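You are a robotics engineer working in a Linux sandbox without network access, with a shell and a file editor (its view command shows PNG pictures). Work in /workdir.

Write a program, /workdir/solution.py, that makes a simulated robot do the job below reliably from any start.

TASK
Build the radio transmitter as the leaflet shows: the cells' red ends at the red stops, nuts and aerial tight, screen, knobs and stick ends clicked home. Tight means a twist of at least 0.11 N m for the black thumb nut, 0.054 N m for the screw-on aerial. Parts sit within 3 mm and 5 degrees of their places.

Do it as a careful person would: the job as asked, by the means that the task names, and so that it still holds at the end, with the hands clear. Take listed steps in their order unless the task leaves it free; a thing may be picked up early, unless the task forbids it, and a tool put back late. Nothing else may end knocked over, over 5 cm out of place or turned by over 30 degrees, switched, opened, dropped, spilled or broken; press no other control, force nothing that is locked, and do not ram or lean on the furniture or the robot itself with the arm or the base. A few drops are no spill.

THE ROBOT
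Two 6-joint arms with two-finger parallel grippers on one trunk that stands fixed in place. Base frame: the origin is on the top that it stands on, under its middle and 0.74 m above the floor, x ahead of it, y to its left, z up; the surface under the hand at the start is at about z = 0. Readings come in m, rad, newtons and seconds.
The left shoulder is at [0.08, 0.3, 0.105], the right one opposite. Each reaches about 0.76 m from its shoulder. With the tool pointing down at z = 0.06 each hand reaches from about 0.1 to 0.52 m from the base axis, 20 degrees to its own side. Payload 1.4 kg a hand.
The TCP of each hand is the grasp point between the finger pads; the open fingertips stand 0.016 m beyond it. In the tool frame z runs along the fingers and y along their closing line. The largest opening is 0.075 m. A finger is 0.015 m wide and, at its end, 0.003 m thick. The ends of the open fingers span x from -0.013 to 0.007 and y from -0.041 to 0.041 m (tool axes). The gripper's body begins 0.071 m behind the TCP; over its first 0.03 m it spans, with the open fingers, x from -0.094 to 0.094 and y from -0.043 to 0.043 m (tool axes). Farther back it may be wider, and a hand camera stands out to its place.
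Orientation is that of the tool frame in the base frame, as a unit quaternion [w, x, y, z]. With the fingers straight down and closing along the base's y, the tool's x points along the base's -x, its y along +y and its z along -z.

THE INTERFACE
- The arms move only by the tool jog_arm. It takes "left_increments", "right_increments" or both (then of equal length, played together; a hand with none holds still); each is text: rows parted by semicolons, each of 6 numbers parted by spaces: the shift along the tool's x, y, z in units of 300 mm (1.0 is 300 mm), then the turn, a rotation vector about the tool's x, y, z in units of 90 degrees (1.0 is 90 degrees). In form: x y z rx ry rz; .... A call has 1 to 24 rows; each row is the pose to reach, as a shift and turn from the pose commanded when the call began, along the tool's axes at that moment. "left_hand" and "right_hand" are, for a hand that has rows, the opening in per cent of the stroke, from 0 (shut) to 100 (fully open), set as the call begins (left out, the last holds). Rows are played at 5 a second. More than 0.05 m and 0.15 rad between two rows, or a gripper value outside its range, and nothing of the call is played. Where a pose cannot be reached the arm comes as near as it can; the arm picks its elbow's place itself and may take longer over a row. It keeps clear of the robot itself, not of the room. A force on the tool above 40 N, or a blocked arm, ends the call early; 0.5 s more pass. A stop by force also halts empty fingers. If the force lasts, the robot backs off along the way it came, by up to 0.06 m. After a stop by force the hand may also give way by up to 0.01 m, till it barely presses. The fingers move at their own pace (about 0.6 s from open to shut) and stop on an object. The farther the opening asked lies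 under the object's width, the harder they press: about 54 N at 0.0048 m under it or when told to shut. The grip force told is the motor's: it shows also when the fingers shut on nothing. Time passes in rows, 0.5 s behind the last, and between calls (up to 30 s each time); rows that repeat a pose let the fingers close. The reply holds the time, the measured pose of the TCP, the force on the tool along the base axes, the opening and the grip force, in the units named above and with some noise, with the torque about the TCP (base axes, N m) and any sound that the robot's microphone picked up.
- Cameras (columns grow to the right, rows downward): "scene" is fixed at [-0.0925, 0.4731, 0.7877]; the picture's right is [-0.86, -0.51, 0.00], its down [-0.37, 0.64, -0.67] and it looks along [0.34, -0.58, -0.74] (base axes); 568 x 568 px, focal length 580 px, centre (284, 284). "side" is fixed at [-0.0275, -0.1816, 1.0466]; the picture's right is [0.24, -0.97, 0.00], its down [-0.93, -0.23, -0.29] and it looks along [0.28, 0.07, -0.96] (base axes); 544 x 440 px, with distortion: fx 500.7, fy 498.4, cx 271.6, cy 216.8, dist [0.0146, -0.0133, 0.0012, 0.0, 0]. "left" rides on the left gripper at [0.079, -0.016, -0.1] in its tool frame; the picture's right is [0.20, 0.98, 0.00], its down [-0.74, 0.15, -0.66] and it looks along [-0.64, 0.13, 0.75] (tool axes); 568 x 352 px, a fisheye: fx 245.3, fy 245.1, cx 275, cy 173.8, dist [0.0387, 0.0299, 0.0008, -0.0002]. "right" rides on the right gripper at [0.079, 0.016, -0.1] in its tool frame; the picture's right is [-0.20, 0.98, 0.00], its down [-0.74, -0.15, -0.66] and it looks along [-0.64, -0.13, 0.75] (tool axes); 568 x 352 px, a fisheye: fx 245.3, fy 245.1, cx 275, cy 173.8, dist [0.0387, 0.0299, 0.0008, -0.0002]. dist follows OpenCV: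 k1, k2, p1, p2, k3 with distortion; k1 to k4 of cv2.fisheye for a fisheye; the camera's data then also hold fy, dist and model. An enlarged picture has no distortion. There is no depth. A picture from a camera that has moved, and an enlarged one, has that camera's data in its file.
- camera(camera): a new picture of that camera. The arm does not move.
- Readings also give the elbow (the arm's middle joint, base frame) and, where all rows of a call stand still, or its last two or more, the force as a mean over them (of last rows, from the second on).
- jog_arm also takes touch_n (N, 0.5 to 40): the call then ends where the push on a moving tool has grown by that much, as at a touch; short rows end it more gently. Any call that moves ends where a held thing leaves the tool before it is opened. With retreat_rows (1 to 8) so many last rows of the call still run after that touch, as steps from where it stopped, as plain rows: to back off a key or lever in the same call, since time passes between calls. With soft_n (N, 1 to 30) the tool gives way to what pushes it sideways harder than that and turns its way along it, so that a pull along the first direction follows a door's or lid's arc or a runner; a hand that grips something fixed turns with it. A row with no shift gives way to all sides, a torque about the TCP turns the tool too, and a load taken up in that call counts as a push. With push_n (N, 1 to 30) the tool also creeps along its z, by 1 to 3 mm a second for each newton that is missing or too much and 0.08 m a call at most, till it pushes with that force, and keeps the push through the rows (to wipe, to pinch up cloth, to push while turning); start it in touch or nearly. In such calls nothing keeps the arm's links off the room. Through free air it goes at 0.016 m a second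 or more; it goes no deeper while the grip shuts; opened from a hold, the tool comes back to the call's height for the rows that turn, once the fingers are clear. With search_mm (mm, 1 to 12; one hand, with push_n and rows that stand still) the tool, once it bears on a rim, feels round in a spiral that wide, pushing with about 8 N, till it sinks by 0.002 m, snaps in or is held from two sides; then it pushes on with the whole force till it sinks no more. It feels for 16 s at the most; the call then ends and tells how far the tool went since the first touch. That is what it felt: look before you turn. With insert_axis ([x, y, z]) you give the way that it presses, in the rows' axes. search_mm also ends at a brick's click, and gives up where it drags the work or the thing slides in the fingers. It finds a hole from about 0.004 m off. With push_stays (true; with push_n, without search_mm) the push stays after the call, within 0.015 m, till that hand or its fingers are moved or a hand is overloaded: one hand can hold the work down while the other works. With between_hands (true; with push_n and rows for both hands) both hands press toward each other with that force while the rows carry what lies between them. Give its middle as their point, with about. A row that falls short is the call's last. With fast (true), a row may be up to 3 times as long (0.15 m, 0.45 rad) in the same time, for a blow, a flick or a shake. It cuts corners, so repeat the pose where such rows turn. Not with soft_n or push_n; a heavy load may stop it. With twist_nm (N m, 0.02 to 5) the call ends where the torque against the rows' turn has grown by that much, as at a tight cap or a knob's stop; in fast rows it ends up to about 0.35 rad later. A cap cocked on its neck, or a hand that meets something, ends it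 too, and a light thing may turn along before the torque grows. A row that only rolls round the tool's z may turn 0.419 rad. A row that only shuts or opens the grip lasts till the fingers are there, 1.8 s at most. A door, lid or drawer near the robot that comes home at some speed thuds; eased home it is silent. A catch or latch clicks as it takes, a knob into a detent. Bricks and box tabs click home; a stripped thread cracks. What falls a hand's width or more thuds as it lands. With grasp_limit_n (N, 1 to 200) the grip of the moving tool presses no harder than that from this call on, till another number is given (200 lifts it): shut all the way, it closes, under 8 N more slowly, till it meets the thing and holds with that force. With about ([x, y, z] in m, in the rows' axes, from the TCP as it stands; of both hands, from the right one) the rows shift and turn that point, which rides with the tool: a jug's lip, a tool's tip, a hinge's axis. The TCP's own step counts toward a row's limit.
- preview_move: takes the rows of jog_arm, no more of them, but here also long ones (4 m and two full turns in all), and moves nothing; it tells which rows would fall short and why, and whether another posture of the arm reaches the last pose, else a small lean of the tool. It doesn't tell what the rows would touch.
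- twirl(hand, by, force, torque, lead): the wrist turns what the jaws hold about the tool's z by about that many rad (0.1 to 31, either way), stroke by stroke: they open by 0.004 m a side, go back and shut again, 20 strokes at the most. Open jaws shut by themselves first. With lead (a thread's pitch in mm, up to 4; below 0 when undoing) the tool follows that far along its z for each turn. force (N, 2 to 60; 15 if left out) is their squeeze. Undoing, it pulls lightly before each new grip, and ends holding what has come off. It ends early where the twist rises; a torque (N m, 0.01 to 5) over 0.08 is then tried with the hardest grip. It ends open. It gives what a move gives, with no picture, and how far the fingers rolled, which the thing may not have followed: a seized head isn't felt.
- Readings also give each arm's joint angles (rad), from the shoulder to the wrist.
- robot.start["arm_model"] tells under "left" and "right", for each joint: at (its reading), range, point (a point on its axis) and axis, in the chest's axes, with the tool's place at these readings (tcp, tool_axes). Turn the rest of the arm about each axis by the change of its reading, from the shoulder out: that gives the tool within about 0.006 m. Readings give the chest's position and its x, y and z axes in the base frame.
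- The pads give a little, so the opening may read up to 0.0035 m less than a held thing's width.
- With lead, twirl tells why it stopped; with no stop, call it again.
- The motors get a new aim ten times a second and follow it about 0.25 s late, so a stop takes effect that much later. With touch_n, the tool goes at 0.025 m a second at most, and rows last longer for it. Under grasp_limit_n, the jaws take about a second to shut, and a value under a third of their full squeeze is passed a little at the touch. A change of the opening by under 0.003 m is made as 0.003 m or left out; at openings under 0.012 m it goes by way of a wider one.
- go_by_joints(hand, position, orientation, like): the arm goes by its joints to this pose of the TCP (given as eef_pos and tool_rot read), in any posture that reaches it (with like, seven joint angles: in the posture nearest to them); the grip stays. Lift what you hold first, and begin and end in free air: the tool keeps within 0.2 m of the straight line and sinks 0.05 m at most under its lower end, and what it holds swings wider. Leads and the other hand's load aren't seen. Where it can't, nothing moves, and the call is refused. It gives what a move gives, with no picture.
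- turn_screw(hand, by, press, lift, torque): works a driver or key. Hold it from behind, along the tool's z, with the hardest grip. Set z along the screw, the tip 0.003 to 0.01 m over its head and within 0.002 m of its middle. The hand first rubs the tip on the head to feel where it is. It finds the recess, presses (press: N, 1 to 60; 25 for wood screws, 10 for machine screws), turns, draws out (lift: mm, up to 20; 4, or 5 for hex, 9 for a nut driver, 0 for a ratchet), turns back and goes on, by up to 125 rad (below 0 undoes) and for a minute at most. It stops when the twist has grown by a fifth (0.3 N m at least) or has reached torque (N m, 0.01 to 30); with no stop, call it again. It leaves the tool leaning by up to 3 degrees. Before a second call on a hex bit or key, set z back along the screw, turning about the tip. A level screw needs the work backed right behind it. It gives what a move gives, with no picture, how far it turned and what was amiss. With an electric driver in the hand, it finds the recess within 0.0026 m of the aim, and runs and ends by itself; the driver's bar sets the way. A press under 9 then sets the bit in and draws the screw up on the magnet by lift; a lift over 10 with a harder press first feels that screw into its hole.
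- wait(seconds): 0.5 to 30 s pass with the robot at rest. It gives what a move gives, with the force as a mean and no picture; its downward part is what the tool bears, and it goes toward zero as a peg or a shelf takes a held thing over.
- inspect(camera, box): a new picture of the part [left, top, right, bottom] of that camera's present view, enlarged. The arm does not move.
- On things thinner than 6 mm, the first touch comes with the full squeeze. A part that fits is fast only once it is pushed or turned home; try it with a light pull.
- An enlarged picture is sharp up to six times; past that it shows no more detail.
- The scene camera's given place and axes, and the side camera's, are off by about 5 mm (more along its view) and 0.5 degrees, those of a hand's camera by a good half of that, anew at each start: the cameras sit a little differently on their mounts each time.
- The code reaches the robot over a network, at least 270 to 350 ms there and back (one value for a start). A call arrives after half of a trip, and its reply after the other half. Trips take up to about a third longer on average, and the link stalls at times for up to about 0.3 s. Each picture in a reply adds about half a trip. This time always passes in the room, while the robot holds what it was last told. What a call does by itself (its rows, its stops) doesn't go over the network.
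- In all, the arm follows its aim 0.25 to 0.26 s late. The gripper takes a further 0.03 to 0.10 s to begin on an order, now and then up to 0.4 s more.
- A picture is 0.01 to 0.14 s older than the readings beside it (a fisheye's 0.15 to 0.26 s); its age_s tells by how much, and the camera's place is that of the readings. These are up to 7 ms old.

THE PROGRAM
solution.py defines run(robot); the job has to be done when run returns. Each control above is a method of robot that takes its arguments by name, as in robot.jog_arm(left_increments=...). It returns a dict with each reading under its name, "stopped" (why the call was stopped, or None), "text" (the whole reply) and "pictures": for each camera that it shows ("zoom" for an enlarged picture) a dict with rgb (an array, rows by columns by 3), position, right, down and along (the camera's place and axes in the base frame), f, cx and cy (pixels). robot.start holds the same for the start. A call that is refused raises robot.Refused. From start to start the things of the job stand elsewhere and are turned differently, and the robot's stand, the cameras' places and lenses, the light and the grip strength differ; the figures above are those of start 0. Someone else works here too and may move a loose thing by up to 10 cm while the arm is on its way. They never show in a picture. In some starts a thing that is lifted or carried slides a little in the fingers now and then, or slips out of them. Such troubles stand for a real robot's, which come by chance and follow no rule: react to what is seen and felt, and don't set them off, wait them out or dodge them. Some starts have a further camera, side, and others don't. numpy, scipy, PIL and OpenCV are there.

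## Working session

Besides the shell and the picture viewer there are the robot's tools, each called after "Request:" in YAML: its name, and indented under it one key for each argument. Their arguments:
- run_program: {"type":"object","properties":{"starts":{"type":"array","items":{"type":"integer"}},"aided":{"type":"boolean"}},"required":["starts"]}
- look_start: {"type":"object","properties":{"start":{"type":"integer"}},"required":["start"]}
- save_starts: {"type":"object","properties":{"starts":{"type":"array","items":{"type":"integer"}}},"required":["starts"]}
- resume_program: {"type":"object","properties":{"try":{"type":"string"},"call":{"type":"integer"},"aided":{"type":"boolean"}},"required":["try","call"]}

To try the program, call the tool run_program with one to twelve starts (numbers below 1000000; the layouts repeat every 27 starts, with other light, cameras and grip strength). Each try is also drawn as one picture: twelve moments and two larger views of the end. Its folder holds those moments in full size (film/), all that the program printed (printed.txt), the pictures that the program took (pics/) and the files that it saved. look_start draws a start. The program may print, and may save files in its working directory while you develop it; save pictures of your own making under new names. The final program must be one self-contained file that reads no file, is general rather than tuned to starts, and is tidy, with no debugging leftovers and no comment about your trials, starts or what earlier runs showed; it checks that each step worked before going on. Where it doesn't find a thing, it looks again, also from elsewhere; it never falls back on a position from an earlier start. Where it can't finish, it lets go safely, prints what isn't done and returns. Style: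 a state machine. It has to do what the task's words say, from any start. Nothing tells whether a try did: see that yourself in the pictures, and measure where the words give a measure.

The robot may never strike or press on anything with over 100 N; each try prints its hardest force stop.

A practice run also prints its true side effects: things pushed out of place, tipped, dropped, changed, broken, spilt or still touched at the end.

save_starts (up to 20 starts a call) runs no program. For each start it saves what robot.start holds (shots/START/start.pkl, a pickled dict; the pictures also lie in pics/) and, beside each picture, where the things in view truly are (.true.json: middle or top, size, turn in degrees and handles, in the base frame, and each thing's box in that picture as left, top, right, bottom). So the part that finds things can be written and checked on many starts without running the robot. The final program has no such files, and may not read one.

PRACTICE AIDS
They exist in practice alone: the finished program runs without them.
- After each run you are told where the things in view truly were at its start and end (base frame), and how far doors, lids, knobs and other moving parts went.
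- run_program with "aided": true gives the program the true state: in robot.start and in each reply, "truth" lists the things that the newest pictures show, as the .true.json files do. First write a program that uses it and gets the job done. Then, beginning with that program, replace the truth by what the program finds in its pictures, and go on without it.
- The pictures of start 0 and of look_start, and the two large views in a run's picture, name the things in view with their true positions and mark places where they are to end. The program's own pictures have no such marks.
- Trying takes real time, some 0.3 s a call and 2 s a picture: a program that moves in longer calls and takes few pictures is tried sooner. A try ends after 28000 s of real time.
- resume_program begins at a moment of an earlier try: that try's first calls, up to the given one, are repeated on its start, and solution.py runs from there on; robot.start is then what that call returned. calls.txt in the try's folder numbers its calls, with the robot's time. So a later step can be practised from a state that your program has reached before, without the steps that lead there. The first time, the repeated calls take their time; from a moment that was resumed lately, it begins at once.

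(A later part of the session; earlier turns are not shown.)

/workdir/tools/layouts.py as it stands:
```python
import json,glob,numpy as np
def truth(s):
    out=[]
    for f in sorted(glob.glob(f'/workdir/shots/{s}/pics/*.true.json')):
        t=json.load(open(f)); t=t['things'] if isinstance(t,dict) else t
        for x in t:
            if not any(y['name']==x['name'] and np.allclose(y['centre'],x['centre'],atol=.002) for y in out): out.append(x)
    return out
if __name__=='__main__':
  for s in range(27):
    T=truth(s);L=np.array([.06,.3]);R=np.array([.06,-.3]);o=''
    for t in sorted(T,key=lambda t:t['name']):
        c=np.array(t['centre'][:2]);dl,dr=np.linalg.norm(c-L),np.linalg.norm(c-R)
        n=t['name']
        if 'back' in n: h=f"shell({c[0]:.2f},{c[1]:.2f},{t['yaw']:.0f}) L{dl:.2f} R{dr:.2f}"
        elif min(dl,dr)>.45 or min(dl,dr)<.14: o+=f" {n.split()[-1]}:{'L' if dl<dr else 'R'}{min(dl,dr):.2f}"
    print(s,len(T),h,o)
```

```bash
cd /workdir && cat src/c_parts.py | sed -n 1,275p
```

```text
# ---------------------------------------------------------------- the gripper (tool frame)

DOWN = np.diag([-1.0, 1.0, -1.0])
FINGERTIP = 16 * MM
STROKE = 75 * MM
FINGER_LEVELS, FINGER_BACK, FINGER_FRONT, FINGER_THICKNESS = np.array([
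    [-63, -91, 9.0, 23.0], [-51, -91, 8.4, 22.0], [-48, -70, 8.2, 21.0], [-41, -55, 7.8, 18.0], [-30, -42, 7.4, 13.8],
    [-15, -29.7, 6.9, 8.0], [16, -5.75, 5.85, 2.8]]).T


def finger_ring(z, side):
    back, front, thickness = (np.interp(z, FINGER_LEVELS, row) for row in (FINGER_BACK, FINGER_FRONT, FINGER_THICKNESS))
    return oblong((back + front) / 2, side * thickness / 2, z, front - back, thickness)


def finger_outline(side):
    """The rim of an open finger as the hand's camera sees it."""
    rim = np.array([[-29.74, 0, -15], [-5.74, 0, 16], [5.85, 0, 16], [5.85, 2.82, 16], [6.8, 7.07, -12.12], [7.73, 17.64, -40]])
    return Line((rim * MM + [0, STROKE / 2, 0]) * [1, side, 1])


class Cloud:
    """Points on the gripper; those on the fingers move with the opening."""

    def __init__(self, levels, pitch, fixed=()):
        fingers = [np.vstack([strewn(finger_ring(z, side), pitch) for z in levels]) for side in (-1, 1)]
        self.points = np.vstack(fingers + list(fixed))
        self.sides = np.zeros_like(self.points)
        self.sides[:2 * len(fingers[0]), 1] = np.repeat([-0.5, 0.5], len(fingers[0]))

    def at(self, opening):
        return self.points + self.sides * opening


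FINGER_SOLIDS = {side: [Solid([finger_ring(low, side), finger_ring(high, side)], "dark")
                        for low, high in zip(FINGER_LEVELS, FINGER_LEVELS[1:])] for side in (-1, 1)}
FINGER_ENDS = Cloud(np.arange(16, -31, -2), 2.5)
HAND_BODY = Cloud([-30, -36, -42, -48, -51, -63], 9, [
    strewn(oblong(-44, 0, -68, 78, 90), 9), strewn(oblong(-52, 0, -112, 88, 58), 9), circle(-44, 0, -140, 60),
    strewn(oblong(30, 0, -112, 95, 36), 9), strewn(oblong(87, 0, -93, 1, 56), 9), strewn(oblong(100, 0, -108, 1, 56), 9)])
HAND_ROUGH = Cloud([16, 6, -4, -15, -24], 9, [])


# ---------------------------------------------------------------- the parts (z up from their feet)

def casing(top, length, width, colour):
    return Solid([oblong(0, 0, 0, length, width), oblong(0, 0, top - 0.6, length, width),
                  oblong(0, 0, top, length - 1.2, width - 1.2)], colour)


def back_shell():
    pieces = [block(0, 0, 0, 3, 170, 140, "dark", 14, lines=False), Mark(oblong(0, 0, 0, 170, 140, 14)),
              Mark(oblong(0, 0, 17, 170, 140, 14)), Mark(oblong(0, 0, 17, 164, 134, 11))]
    outer, inner = oblong(0, 0, 0, 170, 140, 14), oblong(0, 0, 0, 164, 134, 11)
    for first in range(0, len(outer)):
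        second = (first + 1) % len(outer)
        ring = np.array([outer[first], outer[second], inner[second], inner[first]])
        pieces.append(Solid([ring, ring + 17 * MM * UP], "dark", lines=False))
    pieces += fence(0, 52, 3, 14, 41.2, 29.2, 2.2, "dark")
    for side, pin in ((-1, -40), (1, 34)):
        pieces += fence(side * 42, 14, 3, 12, 49.2, 49.2, 2.2, "dark") + fence(side * 60, 52, 3, 15, 23.2, 23.2, 2.2, "dark")
        pieces += [rod(side * 74.5, -3, "dark", (3, 10), (17, 10)), rod(side * 74.5, -3, "dark", (17, 5), (48.5, 5), (52, 2.9)),
                   rod(pin, -28, "dark", (3, 12.6), (12.5, 12.6)), rod(pin, -28, "dark", (12.5, 4.1), (17, 4.1), (19.3, 2.4))]
        for end in (-1, 1):
            x = side * 35.5 + end * 22
            pieces += [block(x, -55.3, 3, 9.7, 8, 18.8, "dark"), block(x, -66, 3, 19, 8, 2.6, "dark"),
                       block(x, -44.6, 3, 19, 8, 2.6, "dark"),
                       block(side * 35.5 + end * 34.3, -55.3, 3, 22.7, 2.5, 14, "red" if end > 0 else "silver")]
    return [piece.moved(frame(None, MM * UP)) for piece in pieces] + [block(0, 0, 0, 1, 150, 120, "dark", lines=False)]


def face_shell():
    pieces = [block(0, 0, 0, 22.8, 170, 140, "white", 14), block(0, 6, 22.8, 37.6, 12.1, 19.7, "white"),
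              Mark(circle(0, 50.8, 22.8, 11.3), "dark"), Mark(oblong(0, -28, 22.8, 49.3, 18.1, 2.9), "dark")]
    for side in (-1, 1):
        pieces += [Mark(oblong(side * 42, 14, 22.8, 38.1, 38.1, 2.8), "dark"), Mark(circle(side * 60, 51.8, 22.8, 10.9), "dark"),
                   Mark(circle(side * 74.5, -3, 22.8, 5.8), "dark"), Mark(circle(side * 54, -28, 22.8, 11.1), "dark")]
    return pieces


def board():
    pieces = [block(0, 0, 0, 2, 134, 26, "green", 2.2), block(41.9, 0, 2, 7.6, 7, 22, "white"),
              Mark(circle(-40, 0, 2, 5.56)), Mark(circle(34, 0, 2, 5.56)), Mark(oblong(0, 0, 2, 30, 11), "dark", lines=False)]
    for x in (-54, 54):
        pieces += [block(x, 0, 2, 10.3, 12.7, 12.7, "silver"), rod(x, 0, "dark", (10.3, 8.1), (26.2, 8.1)),
                   rod(x, 0, "silver", (26.2, 5.85), (36.4, 5.85), (38, 3.75))]
    return pieces + fence(0, 0, 2, 10, 31.1, 12.15, 2, "dark")


def screen():
    return [Solid([oblong(0, 0, 10, 55.8, 22.4), oblong(0, 0, 19.2, 55.8, 22.4), oblong(0, 0, 20, 54.2, 20.8)], "dark"),
            block(-25.1, 0, 0, 10, 4.8, 20.2, "dark"), block(25.1, 0, 0, 10, 4.8, 20.2, "dark"),
            block(0, 11.7, 12, 20, 40, 2.5, "orange"), Mark(oblong(0, -1.2, 20, 50, 15.2), "white")] + [
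        Mark(oblong(x, -7.2 + height / 2, 20, 6, height), "dark")
        for x, height in ((-15.9, 5.7), (-5.5, 11.7), (5.0, 8.5), (15.5, 11.7))]


def cell():
    return [rod(0, 0, "green", (-32.25, 18), (22.1, 18)), rod(0, 0, "red", (22.1, 18), (32.25, 18)),
            Mark(circle(0, 0, 32.25, 7.5), "silver"), Mark(circle(0, 0, -32.25, 13.7), "silver")]


def toggle():
    return [casing(27.1, 16, 16, "green"), rod(0, 0, "silver", (27.1, 8), (36.4, 8)), rod(0, 0, "silver", (36.4, 3.5), (41, 3.5)),
            rod(0, 0, "dark", (41, 6.55), (49.5, 6.55), (51.5, 3.8))]


def module():
    return [casing(25.2, 34, 22, "orange"), rod(0, 0, "gold", (25.2, 8.9), (35.35, 8.9)),
            rod(0, 0, "gold", (35.35, 6), (42.3, 6), (44.3, 4))]


def gimbal(colour):
    return [casing(28.3, 42, 42, "dark"), block(0, 0, 28.3, 33.25, 35.1, 35.1, colour, 6), Mark(circle(0, 0, 33.25, 26.75)),
            rod(0, 0, "dark", (33.25, 26.75), (36.25, 18.7), (37.25, 8), lines=False), rod(0, 0, "silver", (36.25, 8), (39.8, 8)),
            rod(0, 0, "silver", (39.8, 4), (48.3, 4), (49.5, 2.2))] + [
        Mark(circle(x, y, 33.5, 2.95, 8)) for x in (-13, 13) for y in (-13, 13)]


def nut():
    return [rod(0, 0, "dark", (0, 13.2), (8.5, 13.2)), rod(0, 0, "dark", (8.5, 21.6), (18, 21.6)),
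            Mark(circle(0, 0, 0, 5.6)), Mark(circle(0, 0, 18, 5.6))]


def knob():
    return [rod(0, 0, "yellow", (0, 17.9), (11.4, 17.9)), rod(0, 0, "yellow", (11.4, 16.8), (13.7, 16.8), (14.75, 14.7)),
            Mark(circle(0, 0, 0, 6.6), "dark")]


def stick_end():
    return [rod(0, 0, "silver", (0, 12), (10.45, 12)), rod(0, 0, "silver", (10.45, 13.5), (20.8, 13.5)),
            Mark(circle(0, 0, 0, 5.2), "dark"), Mark(circle(0, 0, 20.8, 1.8, 8))]


def aerial():
    return [rod(0, 0, "gold", (0, 15.6), (9.3, 15.6)), rod(0, 0, "dark", (9.3, 15.2), (18.6, 15.2), (20.1, 12.4)),
            rod(0, 0, "dark", (20.1, 10.7), (51, 10.7), (55.4, 6.4))]


def cell_tray():
    return [block(0, 0, 0, 4, 63, 82, "white")] + [
        block(x, y + dy, 4, 12, 8, 2, "white", lines=False) for x in (-20, 20) for y in (-24, 24) for dy in (-10.3, 10.3)]


class Grip:
    """A way to hold a part: the tool's pose in the part's frame and the width between the pads.

    In a rough grip the part may turn between the pads, down to its least width.
    """

    def __init__(self, pose, width, lean, cost, least=None):
        self.pose, self.width, self.lean, self.cost = pose, width, lean, cost
        self.rough, self.least = least is not None, least or width


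class Kind:
    """A kind of thing. turns is how often it repeats about its z (0: round); sites are where the pads may go.

    A site is a point, the heading of the closing line, the width there, how far the fingertips reach
    past the point, and the leans of the tool from the part's z, all in mm and degrees.
    telltale is the colour that gives it away, the tones in which that shows, and the least and most mm2 of them.
    """

    def __init__(self, name, pieces, turns, telltale, sites=(), stances=((0, 0),), count=1):
        self.name, self.turns, self.telltale, self.count = name, turns, telltale, count
        self.shape = Shape(pieces, np.clip(np.ptp(Shape(pieces, 9).corners, axis=0).max() / (70 * MM), 0.5, 1.5))
        self.size = norm(self.shape.high - self.shape.low)
        self.skin = self.shape.skin(500 if self.size > 0.1 else 260)
        self.stances = [self.resting(rot_y(pitch * DEG) @ rot_z(roll * DEG)) for pitch, roll in stances]
        self.grips = [grip for rank, site in enumerate(sites) for grip in self.grips_at(rank, *site)]
        self.rough_grips = [grip for rest in self.stances if not turns and abs(rest[2, 2]) < 0.7 for grip in self.fetches(rest)]

    def resting(self, turn):
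        """The pose so turned that rests on the table with its middle over the origin."""
        middle = turn @ self.shape.middle
        return frame(turn, [-middle[0], -middle[1], -(self.shape.corners @ turn[2]).min()])

    def lowest(self, pose):
        return carry(pose, self.shape.corners)[:, 2].min()

    def spins(self, pose):
        """The poses that the part can't be told from; a lying round part gets its y level."""
        if self.turns:
            angles = np.arange(self.turns) * 2 * np.pi / self.turns
        elif abs(pose[2, 2]) > 0.7:
            angles = np.arange(18) * 20 * DEG
        else:
            angles = math.atan2(pose[2, 1], pose[2, 0]) + np.array([0, np.pi])
        return np.array([pose @ frame(rot_z(angle)) for angle in angles])

    def nearest(self, pose, other):
        """Of the poses that the part can't be told from, the one that is turned most like the other."""
        return max(self.spins(pose), key=lambda spun: np.sum(spun[:3, :3] * other[:3, :3]))

    def grips_at(self, rank, point, closing, width, bite, leans):
        for flip, lean in itertools.product((0,) if self.turns % 2 == 0 else (0, 180), leans):
            turn = rot_z((closing + flip - 90) * DEG) @ DOWN @ rot_y(lean * DEG)
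            hand = np.vstack([cloud.at((width + 3) * MM) for cloud in (FINGER_ENDS, HAND_BODY)])
            for depth in np.arange(bite, -0.1, -0.5):
                pose = frame(turn, np.array(point) * MM) @ frame(None, [0, 0, depth * MM - FINGERTIP])
                tools = [spun @ pose for stance in self.stances for spun in self.spins(stance)]
                lowest = [carry(tool, FINGER_ENDS.at(width * MM))[:, 2].min() for tool in tools if tool[2, 2] < -0.6]
                if lowest and min(lowest) > 1.1 * MM and depth_in(self.shape.solids, carry(pose, hand)) < -0.2 * MM:
                    yield Grip(pose, width * MM, lean, 0.15 * rank)
                    break

    def fetches(self, rest):
        """Rough grips for a round part that lies in a tight place: tilted, askew, or by its ends."""
        across, length, middle = self.grips[-1].width, self.shape.high[2] - self.shape.low[2], carry(rest, self.shape.middle)
        swings = {0: 0.4, 90: 0.7, -22: 1.0, 22: 1.0, **dict.fromkeys((-45, 45, -68, 68) if length < 0.03 else (), 1.2)}
        for swing, flip, tilt, lean in itertools.product(swings, (0, 180), (0, -13, 13, -25, 25), (0, 20, -20, 30, 38, -38, -48)):
            cos, sin = math.cos(swing * DEG), abs(math.sin(swing * DEG))
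            width = min(across * cos + length * sin, (across + 12 * MM * sin) / cos)
            turn = rot_z((swing + flip) * DEG) @ DOWN @ rot_x(tilt * DEG) @ rot_y(lean * DEG)
            tool = frame(turn, middle) @ frame(None, [0, 0, 4 * MM - FINGERTIP])
            rise = unit(UP - turn[2, 1] * turn[:, 1])
            excess = max(1.1 * MM - carry(tool, FINGER_ENDS.at(width + 6 * MM))[:, 2].min(), 0) / rise[2]
            bite = 4 * MM + excess * rise @ turn[:, 2]
            if bite > (0 if 0 < abs(swing) < 90 else -1.5 * MM):
                yield Grip(inverse(rest) @ shifted(tool, excess * rise), width, lean, swings[swing] + 0.012 * abs(tilt) + 60 * excess, across)


UPRIGHT = (0, 20, -20, 38, -38)
TURNING = (40, 70, -70, 90, -90, 110, -110, 140, -140, 160, -160, 180)
ACROSS = (90, -90, 70, -70, 110, -110, 52, -52, 128, -128)
LYING, ANY_SIDE = ((0, 0), (90, 0), (180, 0)), ((0, 0), (90, 0), (90, 90))
EVERY_WAY = UPRIGHT + TURNING
BACK = Kind("back shell", back_shell(), 1, ("dark", "dark grey light red", 9000, 50000))
FACE = Kind("face shell", face_shell(), 1, ("white", "light grey", 8000, 45000),
            [((0, 6, 30), 0, 12.1, 5.5, UPRIGHT), ((0, 6, 30), 90, 19.7, 5.5, UPRIGHT)])
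BOARD = Kind("board", board(), 1, ("green", "green", 500, 5000),
             [((0, 0, 7), 90, 12.15, 4, UPRIGHT), ((0, 0, 7), 0, 31.1, 4, UPRIGHT)])
SCREEN = Kind("screen", screen(), 1, ("orange", "orange yellow", 20, 500),
              [((0, 0, 15), 90, 24.1, 6, UPRIGHT), ((0, 0, 15), 0, 55.8, 6, EVERY_WAY)])
CELL = Kind("cell", cell(), 0, ("green", "green", 250, 2600),
            [((0, 0, z), 90, 18, 3, ACROSS) for z in (0, -6, 6, -13, 13)], ((90, 0),), 2)
TOGGLE = Kind("toggle", toggle(), 4, ("green", "green", 70, 1200), [((0, 0, 20), 90, 16, 5, EVERY_WAY)], ANY_SIDE[:2], 2)
MODULE = Kind("module", module(), 2, ("orange", "orange red yellow", 350, 2500),
              [((0, 0, 19), 90, 22, 4, EVERY_WAY), ((0, 0, 19), 0, 34, 4, EVERY_WAY)], ANY_SIDE)
RED_GIMBAL = Kind("red gimbal", gimbal("red"), 4, ("red", "red", 150, 1800), [((0, 0, 21), 90, 42, 5, EVERY_WAY)], ANY_SIDE[:2])
BLUE_GIMBAL = Kind("blue gimbal", gimbal("blue"), 4, ("dark", "dark grey light blue", 700, 7000),
                   [((0, 0, 21), 90, 42, 5, EVERY_WAY)], ANY_SIDE[:2])
NUT = Kind("thumb nut", nut(), 0, ("dark", "dark", 130, 1600), [((0, 0, 13.5), 90, 21.8, 5.5, EVERY_WAY)], LYING, 2)
KNOB = Kind("knob", knob(), 0, ("yellow", "yellow orange", 100, 700), [((0, 0, 8), 90, 17.9, 5, EVERY_WAY)], LYING, 2)
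STICK_END = Kind("stick end", stick_end(), 0, ("silver", "light grey", 50, 700), [((0, 0, 15.5), 90, 13.5, 5, EVERY_WAY)], LYING, 2)
AERIAL = Kind("aerial", aerial(), 0, ("gold", "orange yellow", 25, 350),
              [((0, 0, 13), 90, 15.3, 5, UPRIGHT), ((0, 0, 31), 90, 10.7, 4, (45,) + TURNING[1:])], ((0, 0), (93, 0)))
TRAY = Kind("cell tray", cell_tray(), 2, ("white", "light", 1500, 9000))
KINDS = (BACK, FACE, BOARD, RED_GIMBAL, BLUE_GIMBAL, MODULE, CELL, SCREEN, TOGGLE, KNOB, AERIAL, TRAY, NUT, STICK_END)


class Step:
    """A part's seat in the back shell's frame, and how high above it the part first meets its guide.

    on is the step whose part carries that guide, if the shell doesn't; push (N) or twist (N m) makes the part fast;
    short is how far above the seat the fingers have to let it go; bias is how far along the shell's y it is urged at the last.
    """

    def __init__(self, kind, place, rise, on=None, push=0, twist=0, short=0, bias=0, turn=None):
        self.kind, self.seat, self.rise = kind, frame(turn, np.array(place) * MM), rise * MM
        self.on, self.push, self.twist, self.short, self.bias = on, push, twist, short * MM, bias * MM


BOARD_STEP, MODULE_STEP = Step(BOARD, (0, -28, 13.9), 6.5), Step(MODULE, (0, 52, 4.3), 11)
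FACE_STEP, FACE_BY_CELLS, RIM = Step(FACE, (0, 0, 18.2), 19, bias=-2.2), np.array([0, -70, 0]) * MM, 18 * MM
GIMBAL_STEPS = [Step(RED_GIMBAL, (-42, 14, 4.3), 9), Step(BLUE_GIMBAL, (42, 14, 4.3), 9)]
STEPS = [BOARD_STEP, Step(SCREEN, (0, -28, 15.9), 8, BOARD_STEP, push=25),
         *(Step(CELL, (x, -55.3, 19.8), 13, short=4, turn=rot_y(90 * DEG)) for x in (-35.5, 35.5)),
         *(Step(TOGGLE, (x, 52, 4.3), 12) for x in (-60, 60)), MODULE_STEP, *GIMBAL_STEPS, FACE_STEP,
         *(Step(NUT, (x, -3, 41), 12, twist=0.2) for x in (-74.5, 74.5)),
         *(Step(KNOB, (x, -28, 41.7), 10, BOARD_STEP, push=25) for x in (-54, 54)),
         *(Step(STICK_END, (x, 14, 44), 10, gimbal, push=25) for x, gimbal in zip((-42, 42), GIMBAL_STEPS)),
         Step(AERIAL, (0, 52, 41), 7.5, MODULE_STEP, twist=0.12)]
```

```bash
cd /workdir && diff /tmp/src_025/f_world.py src/f_world.py; grep -n "plan stick end" runs/025_start211/log.txt | cut -c1-260; grep -n "STOP" runs/025_start189/log.txt | grep -v torque | cut -c1-420; cat src/h_plan.py
```

```text
6c6
<     """A loose thing. doubt is how far, in m, it may be from its pose; spot numbers it for the calibration."""
---
>     """A loose thing. doubt is how far, in m, it may be from its pose; spot numbers it for the calibration.
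8,9c8,13
<     def __init__(self, kind, pose, doubt):
<         self.kind, self.shape, self.pose, self.doubt, self.spot = kind, kind.shape, pose, doubt, None
---
>     It is askew if it lies on or against other things.
>     """
> 
>     def __init__(self, kind, pose, doubt, askew=False):
>         self.kind, self.shape = kind, kind.shape
>         self.put(pose, doubt, askew)
18c22
<         if self.kind is CELL and self.middle[2] > 11 * MM or carry(self.pose, self.shape.corners)[:, 2].min() > 3 * MM:
---
>         if self.askew or self.kind is CELL and self.middle[2] > 11 * MM or self.kind.lowest(self.pose) > 3 * MM:
25,26c29,30
<     def put(self, pose, doubt):
<         self.pose, self.doubt, self.spot = pose, doubt, None
---
>     def put(self, pose, doubt, askew=False):
>         self.pose, self.doubt, self.askew, self.spot = pose, doubt, askew, None
80c84
<             Relief.draw(self.plates, oblong(x, y, 2, 73, 201, 6))
---
>             Relief.draw(self.plates, oblong(x, y, 64, 73, 201, 6))
865: 781 1432.8 plan stick end [ 0.03 -0.11  0.01] 1 1.6s [('right', 0, 'rough', 21, 31, 0.9, array([ 0.03, -0.1 ,  0.01])), ('right', 0, 'rough', 21, 31, 0.88, array([ 0.31, -0.06,  0.01]))]
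887: 802 1468.1 plan stick end [ 0.3  -0.06  0.01] 1 1.0s [('right', 40, '', 14, 28, 0.26, array([ 0.31, -0.06,  0.01])), ('right', 40, '', 14, 28, 0.3, array([0.17, 0.03, 0.  ]))]
906: 820 1499.3 plan stick end [0.17 0.03 0.01] 1 0.0s [('left', 0, '', 14, 28, 0.0, array([0.17, 0.03, 0.  ])), ('left', 0, '', 14, 28, 0.01, array([0.26, 0.15, 0.04]))]
1010: 911 1545.2 plan stick end [ 0.01 -0.2   0.01] 1 1.3s [('right', 0, 'rough', 24, 34, 2.55, array([ 0.  , -0.2 ,  0.01])), ('right', 0, 'rough', 24, 34, 1.7, array([ 0.3 , -0.05,  0.01]))]
1032: 934 1610.4 plan stick end [ 0.29 -0.06  0.01] 1 0.9s [('right', 90, '', 14, 28, 0.03, array([ 0.3 , -0.06,  0.01])), ('right', 90, '', 14, 28, 0.0, array([ 0.3 , -0.05,  0.01]))]
1038: 939 1616.8 plan stick end [ 0.29 -0.06  0.01] 1 0.9s [('left', 40, '', 14, 28, 0.92, array([ 0.3 , -0.06,  0.01])), ('left', 40, '', 14, 28, 0.28, array([0.12, 0.  , 0.  ]))]
1058: 959 1651.7 plan stick end [ 0.12 -0.    0.01] 1 0.0s [('left', 0, '', 14, 28, 0.0, array([ 0.12, -0.  ,  0.  ])), ('left', 0, '', 14, 28, 0.0, array([0.34, 0.18, 0.04]))]
926: 834 1534.6    jog_arm right {} F [-0.1, 0.6, 5.1] T -0.04 op 0.028 0.0 STOP stopped in row 5 (right hand): the force on the tool passed its limit at 56 N (the readings are from after the stop) (hand on the robot's body); the commanded pose is now the measured one
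940: 844 1546.7    jog_arm right {} F [0.6, 1.7, 4.6] T -0.1 op 0.028 0.0 STOP stopped in row 5 (right hand): the force on the tool passed its limit at 59 N (the readings are from after the stop) (hand on the robot's body); the commanded pose is now the measured one


# ---------------------------------------------------------------- choosing grips, places and ways

LIFT = 0.045


class Stance:
    """A hand at a part: the grip, the part's pose as it is held, the opening round it, and how awkward it all is."""

    def __init__(self, hand, grip, part, opening, cost):
        self.hand, self.grip, self.part, self.opening, self.cost = hand, grip, part, opening, cost
        self.tool = part @ grip.pose
        self.away = -self.tool[:3, 2] if grip.rough else UP


class Planner:
    """Answers questions of reach and room for one state of the table; barred lists stances that have failed."""

    def __init__(self, hands, relief, barred=()):
        self.hands, self.relief, self.barred = hands, relief, barred

    @staticmethod
    def bones(frames):
        """Points along the arm from the middle of the upper arm to the motor that stands out from the wrist."""
        shoulder, elbow, wrist, neck = (frames[link, :, :3, 3] for link in (1, 2, 3, 4))
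        bend = elbow + frames[2, :, :3, 0] * FOREARM[0] + frames[2, :, :3, 2] * 0.06
        motor = neck - frames[3, :, :3, 0] * WRIST_MOTOR
        return np.stack([(shoulder + elbow) / 2, elbow, bend, (2 * bend + wrist) / 3, (bend + 2 * wrist) / 3, wrist, neck, motor], 1)

    @staticmethod
    def own_room(frames, body):
        """How far the points of the hand are from the middle of the arm's own upper arm."""
        shoulder, upper = frames[1, :, None, :3, 3], frames[1, :, None, :3, 2]
        along = np.clip(((body - shoulder) * upper).sum(2, keepdims=True), 0, UPPER_ARM)
        return norm(body - shoulder - along * upper).min(1)

    def arm_room(self, frames):
        return self.relief.over(self.relief.wide, self.bones(frames)) - 0.045

    def elbow_room(self, frames, body):
        """How far the points of the hand keep outside the zone round the robot that its controller may forbid."""
        feet = [norm(body - hand.foot + 0.01 * UP).min(1) for hand in self.hands]
        return np.minimum(self.own_room(frames, body) - 0.048, np.min(feet, 0) - 0.066)

    def opening_at(self, hand, tool, grip):
        """The opening that leaves the hand most room at that pose, and a cost for how little that is."""
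        relief, width, best = self.relief, grip.width, (None, np.inf)
        frames = hand.arm.links(hand.arm.joints(tool))
        for spare in (10 * MM, 7 * MM) if grip.rough else (14 * MM, 8 * MM, 4 * MM):
            opening = min(width + spare, STROKE)
            body = carry(tool, HAND_BODY.at(opening))
            ends = carry(tool, np.vstack([FINGER_ENDS.at(between) for between in (width, (width + opening) / 2, opening + MM)]))
            if relief.over(relief.exact, ends) > 0.2 * MM and relief.over(relief.fine, body) > 2 * MM and self.arm_room(frames)[0] > 0:
                elbow_room = self.elbow_room(frames, np.vstack([body[::3], ends[::40]])[None])[0]
                headroom = relief.over(relief.coarse, body)
                cost = (25 * (14 * MM - spare) + 0.4 * (relief.over(relief.fine, ends) < 0.2 * MM)
                        + 0.6 * (headroom < 5 * MM) + 70 * max(0.015 - elbow_room, 0))
                if elbow_room > -0.015 and headroom > -0.04:
                    best = min(best, (opening, cost), key=lambda pair: pair[1])
            if best[1] < 0.2:
                break
        return best

    def is_barred(self, hand, tool):
        return any(stance.hand is hand and norm(gap(stance.tool, tool) * [1, 1, 1, 0.04, 0.04, 0.04]) < 6 * MM for stance in self.barred)

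    def stances(self, kind, grips, pose, lift, most_lean=52 * DEG, least_room=0.06, push=0.0):
        """For each hand and grip, the best stance at a part from which it can be lifted that far and given that push."""
        found, parts = {}, kind.spins(pose)
        tools = parts[None] @ np.array([grip.pose for grip in grips])[:, None]
        leans = np.arccos(np.clip(-tools[..., 2, 2], -1, 1))
        raised = tools.copy()
        raised[..., 2, 3] += lift
        for hand in self.hands:
            joints = hand.arm.joints(np.stack([tools, raised]).reshape(-1, 4, 4)).reshape((2,) + leans.shape + (6,))
            room = hand.arm.room(joints).min(0)
            costs = 0.3 * leans + 0.06 * np.abs(joints[0, ..., 5]) + 4 * np.maximum(0.3 - room, 0)
            if push:
                strain = strain_for(joints[0].reshape(-1, 6), -push * UP).reshape(joints[0].shape)
                costs += 30 * np.maximum(0.04 - joint_room(joints[0] + strain), 0)
            costs[(room < least_room) | (leans > most_lean) | (np.abs(tools[..., 2, 1]) > 0.3)] = np.inf
            for number, grip in enumerate(grips):
                best = None
                for spin in np.argsort(costs[number]):
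                    cost = costs[number, spin] + grip.cost
                    if cost >= (best.cost if best else np.inf):
                        break
                    opening, tightness = self.opening_at(hand, tools[number, spin], grip)
                    if cost + tightness < (best.cost if best else np.inf) and not self.is_barred(hand, tools[number, spin]):
                        best = Stance(hand, grip, parts[spin], opening, cost + tightness)
                if best:
                    found[hand, grip] = best
        return found

    def granted(self, stances, most=None):
        """The easiest of the stances; of those near an arm's foot, only such as the robot's controller allows."""
        allowed = ((key, stance) for key, stance in sorted(stances.items(), key=lambda item: item[1].cost)
                   if min(norm((stance.tool[:3, 3] - hand.foot)[:2]) for hand in self.hands) > 0.16 or stance.hand.reaches(stance.tool))
        return dict(itertools.islice(allowed, most))

    def free_spots(self, radius, count):
        """Well-spread points within easy reach that have that much bare table round them."""
        bare = cv2.distanceTransform((self.relief.coarse[::2, ::2] < 2 * MM).astype(np.uint8), cv2.DIST_L2, 5) * 4 * MM
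        points = np.stack(np.indices(bare.shape), 2) * 4 * MM + Relief.CORNER
        reach = np.array([norm(points - hand.foot[:2]) for hand in self.hands])
        merit = (np.minimum(bare, radius + 0.05) - 0.3 * np.maximum(np.abs(reach - 0.29).min(0) - 0.05, 0)
                 - 0.2 * np.maximum(reach.max(0) - 0.38, 0))
        merit[(bare < radius) | (points[..., 0] < 0.1) | (reach.min(0) > 0.46)] = -np.inf
        spots = []
        while len(spots) < count and merit.max() > -np.inf:
            spots.append(points[np.unravel_index(merit.argmax(), merit.shape)])
            merit[norm(points - spots[-1]) < 0.06] = -np.inf
        return spots

    def transfer(self, thing, goals):
        """The stances to take and to leave a part with, on the easiest way to one of the goal stances."""
        kind, pose = thing.kind, thing.rested
        here = self.granted(self.stances(kind, kind.grips, pose, LIFT))
        ways = {key: (stance.cost, stance) for key, stance in goals.items()}

        def easiest():
            return min(((here[key].cost + ways[key][0], here[key], ways[key][1]) for key in here if key in ways),
                       key=lambda way: way[0], default=(np.inf, None, None))

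        if easiest()[0] > 1.8 and goals:
            grips = kind.grips
            if abs(pose[2, 2]) < 0.7 and kind.rough_grips and min([9] + [stance.cost for stance in here.values()]) > 1.2:
                here.update(self.granted(self.stances(kind, kind.rough_grips, pose, LIFT), 8))
                grips = grips + list({grip: None for _, grip in here if grip.rough})
            stops = self.stops(thing, grips)
            for stop in stops * 4:
                onward = [stance.cost + ways[key][0] for key, stance in stop.items() if key in ways and not stance.grip.rough]
                for key, stance in stop.items() if onward else ():
                    cost = min(onward) + stance.cost + 1
                    if cost < ways.get(key, (np.inf,))[0]:
                        ways[key] = cost, stance
        return easiest()[1:]

    def stops(self, thing, grips):
        """The stances at places on the table where the part could be set down on its way."""
        kind = thing.kind
        rests = [rest for rest in kind.stances if rest is kind.stances[0] or thing.pose[2, 2] < 0.7 and abs(rest[2, 2]) < 0.7]
        stops = []
        for spot in self.free_spots(kind.size / 2 + 8 * MM, 9):
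            for rest in rests:
                lying = abs(rest[2, 2]) < 0.7
                for yaw in np.arange(0, 360 if lying else 360 / (kind.turns or 8), 45) * DEG:
                    stops.append(self.stances(kind, grips if lying else kind.grips, frame(rot_z(yaw), [*spot, 0]) @ rest, LIFT,
                                              least_room=0.16))
        return stops

    def leeway(self, hand, path, opening, margin):
        """How much room the arm and its load have to spare at rows of joint angles; below zero it isn't enough."""
        frames = hand.arm.links(path)
        points = [HAND_BODY.at(opening)[::2], HAND_ROUGH.at(opening)]
        if hand.load:
            points.append(carry(hand.in_hand, hand.load.shape.points[::12]))
        points = np.vstack(points) @ frames[6, :, :3, :3].transpose(0, 2, 1) + frames[6, :, None, :3, 3]
        other = hand.body.other(hand)
        theirs = np.vstack([self.bones(other.arm.links(other.joints))[0], carry(other.pose, HAND_BODY.at(other.opening)[::16]),
                            carry(other.pose, HAND_ROUGH.at(other.opening)[::16])])
        apart = cKDTree(theirs).query(np.concatenate([points[:, ::8], self.bones(frames)], 1), distance_upper_bound=0.1)[0].min(1)
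        return np.min([self.relief.over(self.relief.coarse, points) - margin, self.arm_room(frames),
                       self.elbow_room(frames, points[:, ::3]) + 0.018 - 2 * min(margin, 0.01), apart - 0.06,
                       0.2 * (hand.arm.room(path) - 0.02)], 0)

    def turning(self, hand, part, grip, opening):
        """The postures of the longest clear stroke that turns a part clockwise about its axis, through the present one."""
        angles = np.arange(-30, 31) * 0.14
        path, lifted = (hand.arm.joints(np.array([part @ frame(rot_z(-angle), height * UP) @ grip.pose for angle in angles]), hand.play)
                        for height in (0, 0.022))
        frames = hand.arm.links(path)
        body = HAND_BODY.at(opening) @ frames[6, :, :3, :3].transpose(0, 2, 1) + frames[6, :, None, :3, 3]
        room = np.min([self.relief.over(self.relief.fine, body), self.arm_room(frames), self.elbow_room(frames, body[:, ::3]) - 5 * MM], 0)
        clear = ((room >= min(room[30], 0)) & (hand.arm.room(path) > 0.035) & (hand.arm.room(lifted) > 0)
                 & (np.abs(path[:, 5] - path[30, 5] - angles) < 1.5))
        before, after = (np.logical_and.accumulate(side).sum() for side in (clear[29::-1], clear[31:]))
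        return path[30 - before:31 + after]

    def raised(self, hand, pose, opening, margin, away=UP):
        """The joint angles on the way straight up from a pose till the hand is clear, or as clear as it gets."""
        path = hand.arm.joints(np.array([shifted(pose, height * away) for height in np.arange(0, 0.13, 0.01)]))
        path = path[:max(np.logical_and.accumulate(hand.arm.room(path) > 0.03).sum(), 1)]
        return list(path[:np.minimum(self.leeway(hand, path, opening, margin), 0).argmax() + 1])

    def passable(self, hand, path, opening, margin):
        """Whether a path is clear, once it has left a tight place in which it may begin."""
        leeway = np.minimum(self.leeway(hand, path, opening, margin), 0)
        return leeway[-1] == 0 and (leeway >= np.maximum.accumulate(leeway) - 2 * MM).all()

    def route(self, hand, pose, opening):
        """Waypoints from where the hand is to a pose: up, across by the joints, and down."""
        for margin in (0.02, 0.01, 4 * MM):
            up, down = self.raised(hand, hand.pose, opening, margin), self.raised(hand, pose, opening, margin)[::-1]
            start, end = up[-1], down[0]
            for via in self.detours(start, end) if self.passable(hand, end[None], opening, margin) else ():
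                corners = [start] + via + [end]
                path = np.vstack([np.linspace(a, b, int(np.abs(b - a).sum() / 0.06) + 2) for a, b in zip(corners, corners[1:])])
                if all(self.passable(hand, part, opening, margin) for part in (np.vstack([path[::5], end]), path)):
                    return up[2:-1:2] + up[1:][-1:] + via + down[:-1:2] + down[-1:]
        return None

    @staticmethod
    def detours(start, end):
        yield []
        for lift in (0.15, 0.3, 0.5):
            yield [(start + end) / 2 - [0, lift, 0, 0, 0, 0]]
            yield [joints - [0, lift, 0, 0, 0, 0] for joints in (start, end)]
        for folded in ([0.1, 1.5, 1.2, 0], [-0.1, 1.7, 1.3, 0], [0.3, 1.1, 1.3, 0], [-0.4, 2.0, 1.0, 0]):
            for roll in ((start[5], end[5]), (start[5], start[5]), (end[5], end[5]), (0, 0)):
                yield [np.r_[joints[0], folded, turn] for joints, turn in zip((start, end), roll)]
        chance = np.random.default_rng(0)
        for _ in range(40):
            yield [(start + end) / 2 + chance.normal(0, [0.3, 0.3, 0.3, 0.3, 0.4, 0.7]) - [0, 0.25, 0, 0, 0, 0]]
```

```bash
cd /workdir && cat tools/plan.py; ls shots/22/pics
```

```text
"""plan.py layout|checkpoint ... : walks through the steps with the planner alone"""
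import sys,os,pickle,time,types
sys.path.insert(0,'/tmp');sys.path.insert(0,'/workdir/tools')
from core import *
from layouts import truth
np.set_printoptions(precision=2,suppress=True,linewidth=200)
NAMED={k.name:k for k in list(globals().values()) if isinstance(k,Kind)}
Hand.reaches=lambda s,p:True
def make(arg):
    n=int(arg) if arg.isdigit() else int(arg.split('start')[1].split('/')[0])%27
    j=Job(types.SimpleNamespace(start=pickle.load(open(f'/workdir/shots/{n}/start.pkl','rb'))));c=j.chart
    for h in j.body.hands: h.joints=np.array([.1*h.side,-.1,1.6,1.4,0,0])
    if not arg.isdigit():
        ck=pickle.load(open(arg,'rb'))
        for h,a in zip(j.body.hands,ck['arms']): h.arm.mount,h.arm.errors=a[:2]
        j.things+=[Thing(NAMED[a],b,d) for a,b,d,_ in ck['things']];j.steps[:]=[STEPS[i] for i in ck['steps']];j.seated.update({STEPS[s]:j.things[t] for s,t in ck['seated'].items()})
        c.bare,c.explained=(np.unpackbits(x)[:c.x.size].reshape(c.x.shape)>0 for x in ck['chart'][:2]);c.wall=ck['chart'][2];c.update(j.things);return j
    T=j.things
    for t in truth(n):
        m=t['name'];k=[v for w,v in(('back',BACK),('face',FACE),('board',BOARD),('screen',SCREEN),('cell',CELL),('toggle',TOGGLE),('module',MODULE),('red',RED_GIMBAL),('blue',BLUE_GIMBAL),('nut',NUT),('knob',KNOB),('stick end',STICK_END)) if w in m][0]
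        T.append(Thing(k,frame(rot_z(t['yaw']*DEG)@rot_y(np.pi/2),t['centre']) if k is CELL else frame(rot_z(t['yaw']*DEG),t['centre'][:2]+[0])@k.stances[k is STICK_END],.004))
    rng=np.random.default_rng(n);WALL=min([t.middle[1]-.11 for t in T]+[-.43]);FOOT=max([t.middle[0]+t.kind.size*.4+.02 for t in T if abs(t.middle[1])<.2]+[.5])
    for k in KINDS:
        while k is not TRAY and sum(t.kind is k for t in T)<k.count:
            p=rng.uniform([.1,WALL+.08],[.46,.1]);t=Thing(k,frame(rot_z(rng.uniform(0,7)),[*p,0])@k.stances[k in(STICK_END,AERIAL)],.004)
            if all(norm(t.middle-o.middle)>.03+(o.kind.size+k.size)*.45 for o in T) and .12<norm(p-[.06,-.3])<.5: T.append(t)
    c.bare=(c.y>WALL)&(c.x>-.05)&(c.x<.72)&~((c.x>FOOT)&(abs(c.y)<.17));c.update(T);return j
def walk(j,verbose=False):
    out,hops,slow=[],0,0
    for step in list(j.steps):
        if not j.loose(step.kind): out.append('MISSING '+step.kind.name);j.steps.pop(0);continue
        j.thing=t=min(j.loose(step.kind),key=lambda t:norm(t.middle-j.back.middle));at=t.middle;trail=[]
        for hop in range(6):
            t0=time.process_time();P=j.planner(t);goals=j.goals(P);a,b=P.transfer(t,goals);slow=max(slow,time.process_time()-t0)
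            if a is None: out.append('%s@%s %s here%d seat%s'%(step.kind.name,t.middle[:2],'NOWAY' if goals else 'NOSEAT',len(P.stances(t.kind,t.kind.grips,t.rested,LIFT)),j.seat[:2,3]));break
            trail.append('%s%d%s(%.1f,%.1f)'%(a.hand.name[0],a.grip.lean,'r'*a.grip.rough,a.cost,b.cost))
            if b in goals.values(): break
            t.pose=b.part;hops+=1
        else: out.append('LOOP %s %s'%(step.kind.name,trail))
        if verbose or (a and max(a.cost,b.cost)>2): out.append('%s@%s %s'%(step.kind.name,at[:2],' '.join(trail)))
        t.pose=j.seat;j.seated[j.steps.pop(0)]=t
    return 'hops %d slow %.1f'%(hops,slow),out
if __name__=='__main__':
    for arg in sys.argv[1:]:
        if arg!='-v': r=walk(make(arg),'-v' in sys.argv);print(arg.split('/')[-3:][0],r[0],*r[1],sep=' | ',flush=True)
000_left.json
000_left.png
000_left.true.json
000_right.json
000_right.png
000_right.true.json
000_scene.json
000_scene.png
000_scene.true.json
000_side.json
000_side.png
000_side.true.json
```

```bash
cd /workdir && export OMP_NUM_THREADS=1 OPENBLAS_NUM_THREADS=1 && sed -n 1008,1020p runs/025_start211/log.txt | cut -c1-220; sed -n 914,942p runs/025_start189/log.txt | cut -c1-200; ls runs/025_start211/ck | tr '\n' ' '; ls runs/025_start189/ck | tr '\n' ' '; python - <<'E'
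import cv2
im=cv2.imread('/workdir/shots/22/pics/000_scene.png');im2=cv2.imread('/workdir/shots/22/pics/000_side.png')
import numpy as np
a=cv2.resize(im,(1000,1000),interpolation=cv2.INTER_CUBIC);b=cv2.resize(im2,(1000,809),interpolation=cv2.INTER_CUBIC)
o=np.zeros((1000,2000,3),np.uint8);o[:,:1000]=a;o[:809,1000:]=b
cv2.imwrite('/workdir/view/m.jpg',o)
E
```

```text
 910 1545.2    ORACLE bars right [ 0.01 -0.2   0.02]
 911 1545.2    ORACLE bars right [ 0.01 -0.2   0.02]
 911 1545.2 plan stick end [ 0.01 -0.2   0.01] 1 1.3s [('right', 0, 'rough', 24, 34, 2.55, array([ 0.  , -0.2 ,  0.01])), ('right', 0, 'rough', 24, 34, 1.7, array([ 0.3 , -0.05,  0.01]))]
 911 1545.2 == approach stick end pat 0.97 real 2408 cpu 65 mem 370
 912 1571.8    travel left 2 q [ 0.7 -0.1  1.6  1.4 -0.   0. ] left [ 0.03 -1.16 -0.63 -0.29 -0.13  0.15]
 917 1581.9    travel right 4 q [ 1.99 -0.3   2.22  1.38 -0.19 -1.02] left [ 0.27  2.59  0.18  0.13 -0.23 -0.1 ]
 918 1581.9  pic 163 locate stick end True 0.721 259 moved [-0.71  0.22  0.48 -0.67  1.64 -4.11] z 7.9 tilt 91.81
 918 1581.9 merit 0.758
 918 1581.9 == grasp stick end pat 0.97 real 2421 cpu 65 mem 370
 919 1584.6    glide [ -1.79 -10.12 -53.68] left [ 0.8   0.3   0.31 -0.09 -0.44  0.12]
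 920 1586.2    glide [  0.27  -2.81 -13.33] left [ 1.78 -1.88 -0.15 -0.37 -0.24 -0.16]
 921 1587.3    glide [ 1.78 -1.88 -0.15] left [ 1.67 -1.83 -0.48 -0.37 -0.51  0.  ]
 922 1588.4    glide [ 1.67 -1.83 -0.48] left [ 1.97 -0.99  0.16 -0.37 -0.2   0.18]
 823 1517.3 == check stick end pat 0.90 real 2294 cpu 72 mem 349 h -0.9
 826 1522.2    glide [ 0.  0. 30.] left [ 0.44 -1.07  1.02 -0.31 -0.1  -0.07]
 827 1522.2  pic 152 locate face shell True 0.747 375 moved [-0.32 -0.22 -0.05 -0.07 -0.02  0.18] z 18.8 tilt 0.28
 827 1522.2    seated? stick end 0.694 [ 0.42 -0.4   0.75  1.91  1.48  0.18]
 827 1522.2 == choose stick end pat 1.00 real 2303 cpu 72 mem 349
 827 1522.2 plan stick end [ 0.16 -0.53  0.01] 2 0.9s [('right', 40, '', 14, 28, 0.6, array([ 0.17, -0.54,  0.01])), ('right', 40, '', 14, 28, 0.27, array([ 0.1, -0.1,  0. ]))]
 827 1522.2 == approach stick end pat 0.97 real 2304 cpu 73 mem 349
 828 1527.8    travel left 2 q [ 0.7  -0.1   1.6   1.4  -0.   -0.01] left [-0.43  0.32 -1.56 -0.21  0.28 -0.45]
 832 1532.2    travel right 2 q [-1.52 -0.66  2.62  0.38 -0.58 -0.53] left [ 0.1  -0.61 -0.85  0.24  0.05 -0.2 ]
 833 1532.2  pic 153 locate stick end True 0.689 239 moved [ 1.38 -1.97  1.02 -2.46 -3.45 -0.96] z 10.6 tilt 93.65
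 833 1532.2 merit 0.753
 833 1532.2 == grasp stick end pat 0.97 real 2313 cpu 73 mem 349
 834 1534.6    jog_arm right {} F [-0.1, 0.6, 5.1] T -0.04 op 0.028 0.0 STOP stopped in row 5 (right hand): the force on the tool passed its limit at 56 N (the readings are from after the stop) (hand 
 834 1534.6    glide [  1.02  -2.02 -44.77] left [ 13.32   1.61 -34.25  -2.81  -2.67   4.61]
 834 1534.6    take_aim right sag [-0.03 -0.04 -0.    0.07 -0.   -0.15]
 836 1537.4    jog_arm right {} F [-1.8, 1.9, 16.2] T -0.06 op 0.028 0.1  
 836 1537.4    glide [ 13.32   1.61 -48.25] left [ 14.16   2.01 -48.09  -2.74  -2.76   4.96]
 836 1537.4    take_aim right sag [-0.03 -0.04 -0.    0.07 -0.   -0.15]
 838 1539.9    glide [13.14  4.03 10.68] left [ 0.89  0.1   2.6  -0.3   0.04  0.6 ]
 838 1539.9 == choose stick end pat 0.92 real 2318 cpu 73 mem 349
 838 1539.9 plan stick end [ 0.17 -0.54  0.01] 2 0.9s [('right', 40, '', 14, 28, 0.61, array([ 0.17, -0.54,  0.01])), ('right', 40, '', 14, 28, 0.27, array([ 0.1, -0.1,  0. ]))]
 838 1539.9 == approach stick end pat 0.90 real 2319 cpu 74 mem 349
 842 1544.3    travel right 3 q [-1.5  -0.66  2.62  0.37 -0.55 -0.49] left [-0.09  0.7  -3.41  0.19  0.03  0.28]
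 843 1544.3  pic 154 locate stick end True 0.695 241 moved [ 0.08 -0.45 -0.2  -0.38  0.05 -0.04] z 10.4 tilt 93.88
 843 1544.3 merit 0.758
 843 1544.3 == grasp stick end pat 0.90 real 2324 cpu 74 mem 349
 844 1546.7    jog_arm right {} F [0.6, 1.7, 4.6] T -0.1 op 0.028 0.0 STOP stopped in row 5 (right hand): the force on the tool passed its limit at 59 N (the readings are from after the stop) (hand on
 844 1546.7    glide [ -0.04   0.81 -47.65] left [  8.49   1.11 -36.81  -3.11  -1.19   4.13]
 844 1546.7    take_aim right sag [-0.03 -0.05 -0.    0.07  0.06 -0.05]
0098.pkl 0124.pkl 0155.pkl 0186.pkl 0210.pkl 0239.pkl 0252.pkl 0260.pkl 0281.pkl 0314.pkl 0340.pkl 0368.pkl 0395.pkl 0414.pkl 0446.pkl 0552.pkl 0571.pkl 0663.pkl 0705.pkl 0725.pkl 0781.pkl 0802.pkl 0820.pkl 0853.pkl 0934.pkl 0939.pkl 0959.pkl 0988.pkl 1008.pkl 1028.pkl 1048.pkl 1124.pkl 0129.pkl 0155.pkl 0187.pkl 0214.pkl 0253.pkl 0299.pkl 0326.pkl 0361.pkl 0390.pkl 0415.pkl 0441.pkl 0467.pkl 0500.pkl 0518.pkl 0595.pkl 0697.pkl 0728.pkl 0753.pkl 0755.pkl 0774.pkl 0796.pkl 0827.pkl 0838.pkl 0848.pkl 0868.pkl 0890.pkl 0929.pkl 0952.pkl 0973.pkl 1046.pkl 
```

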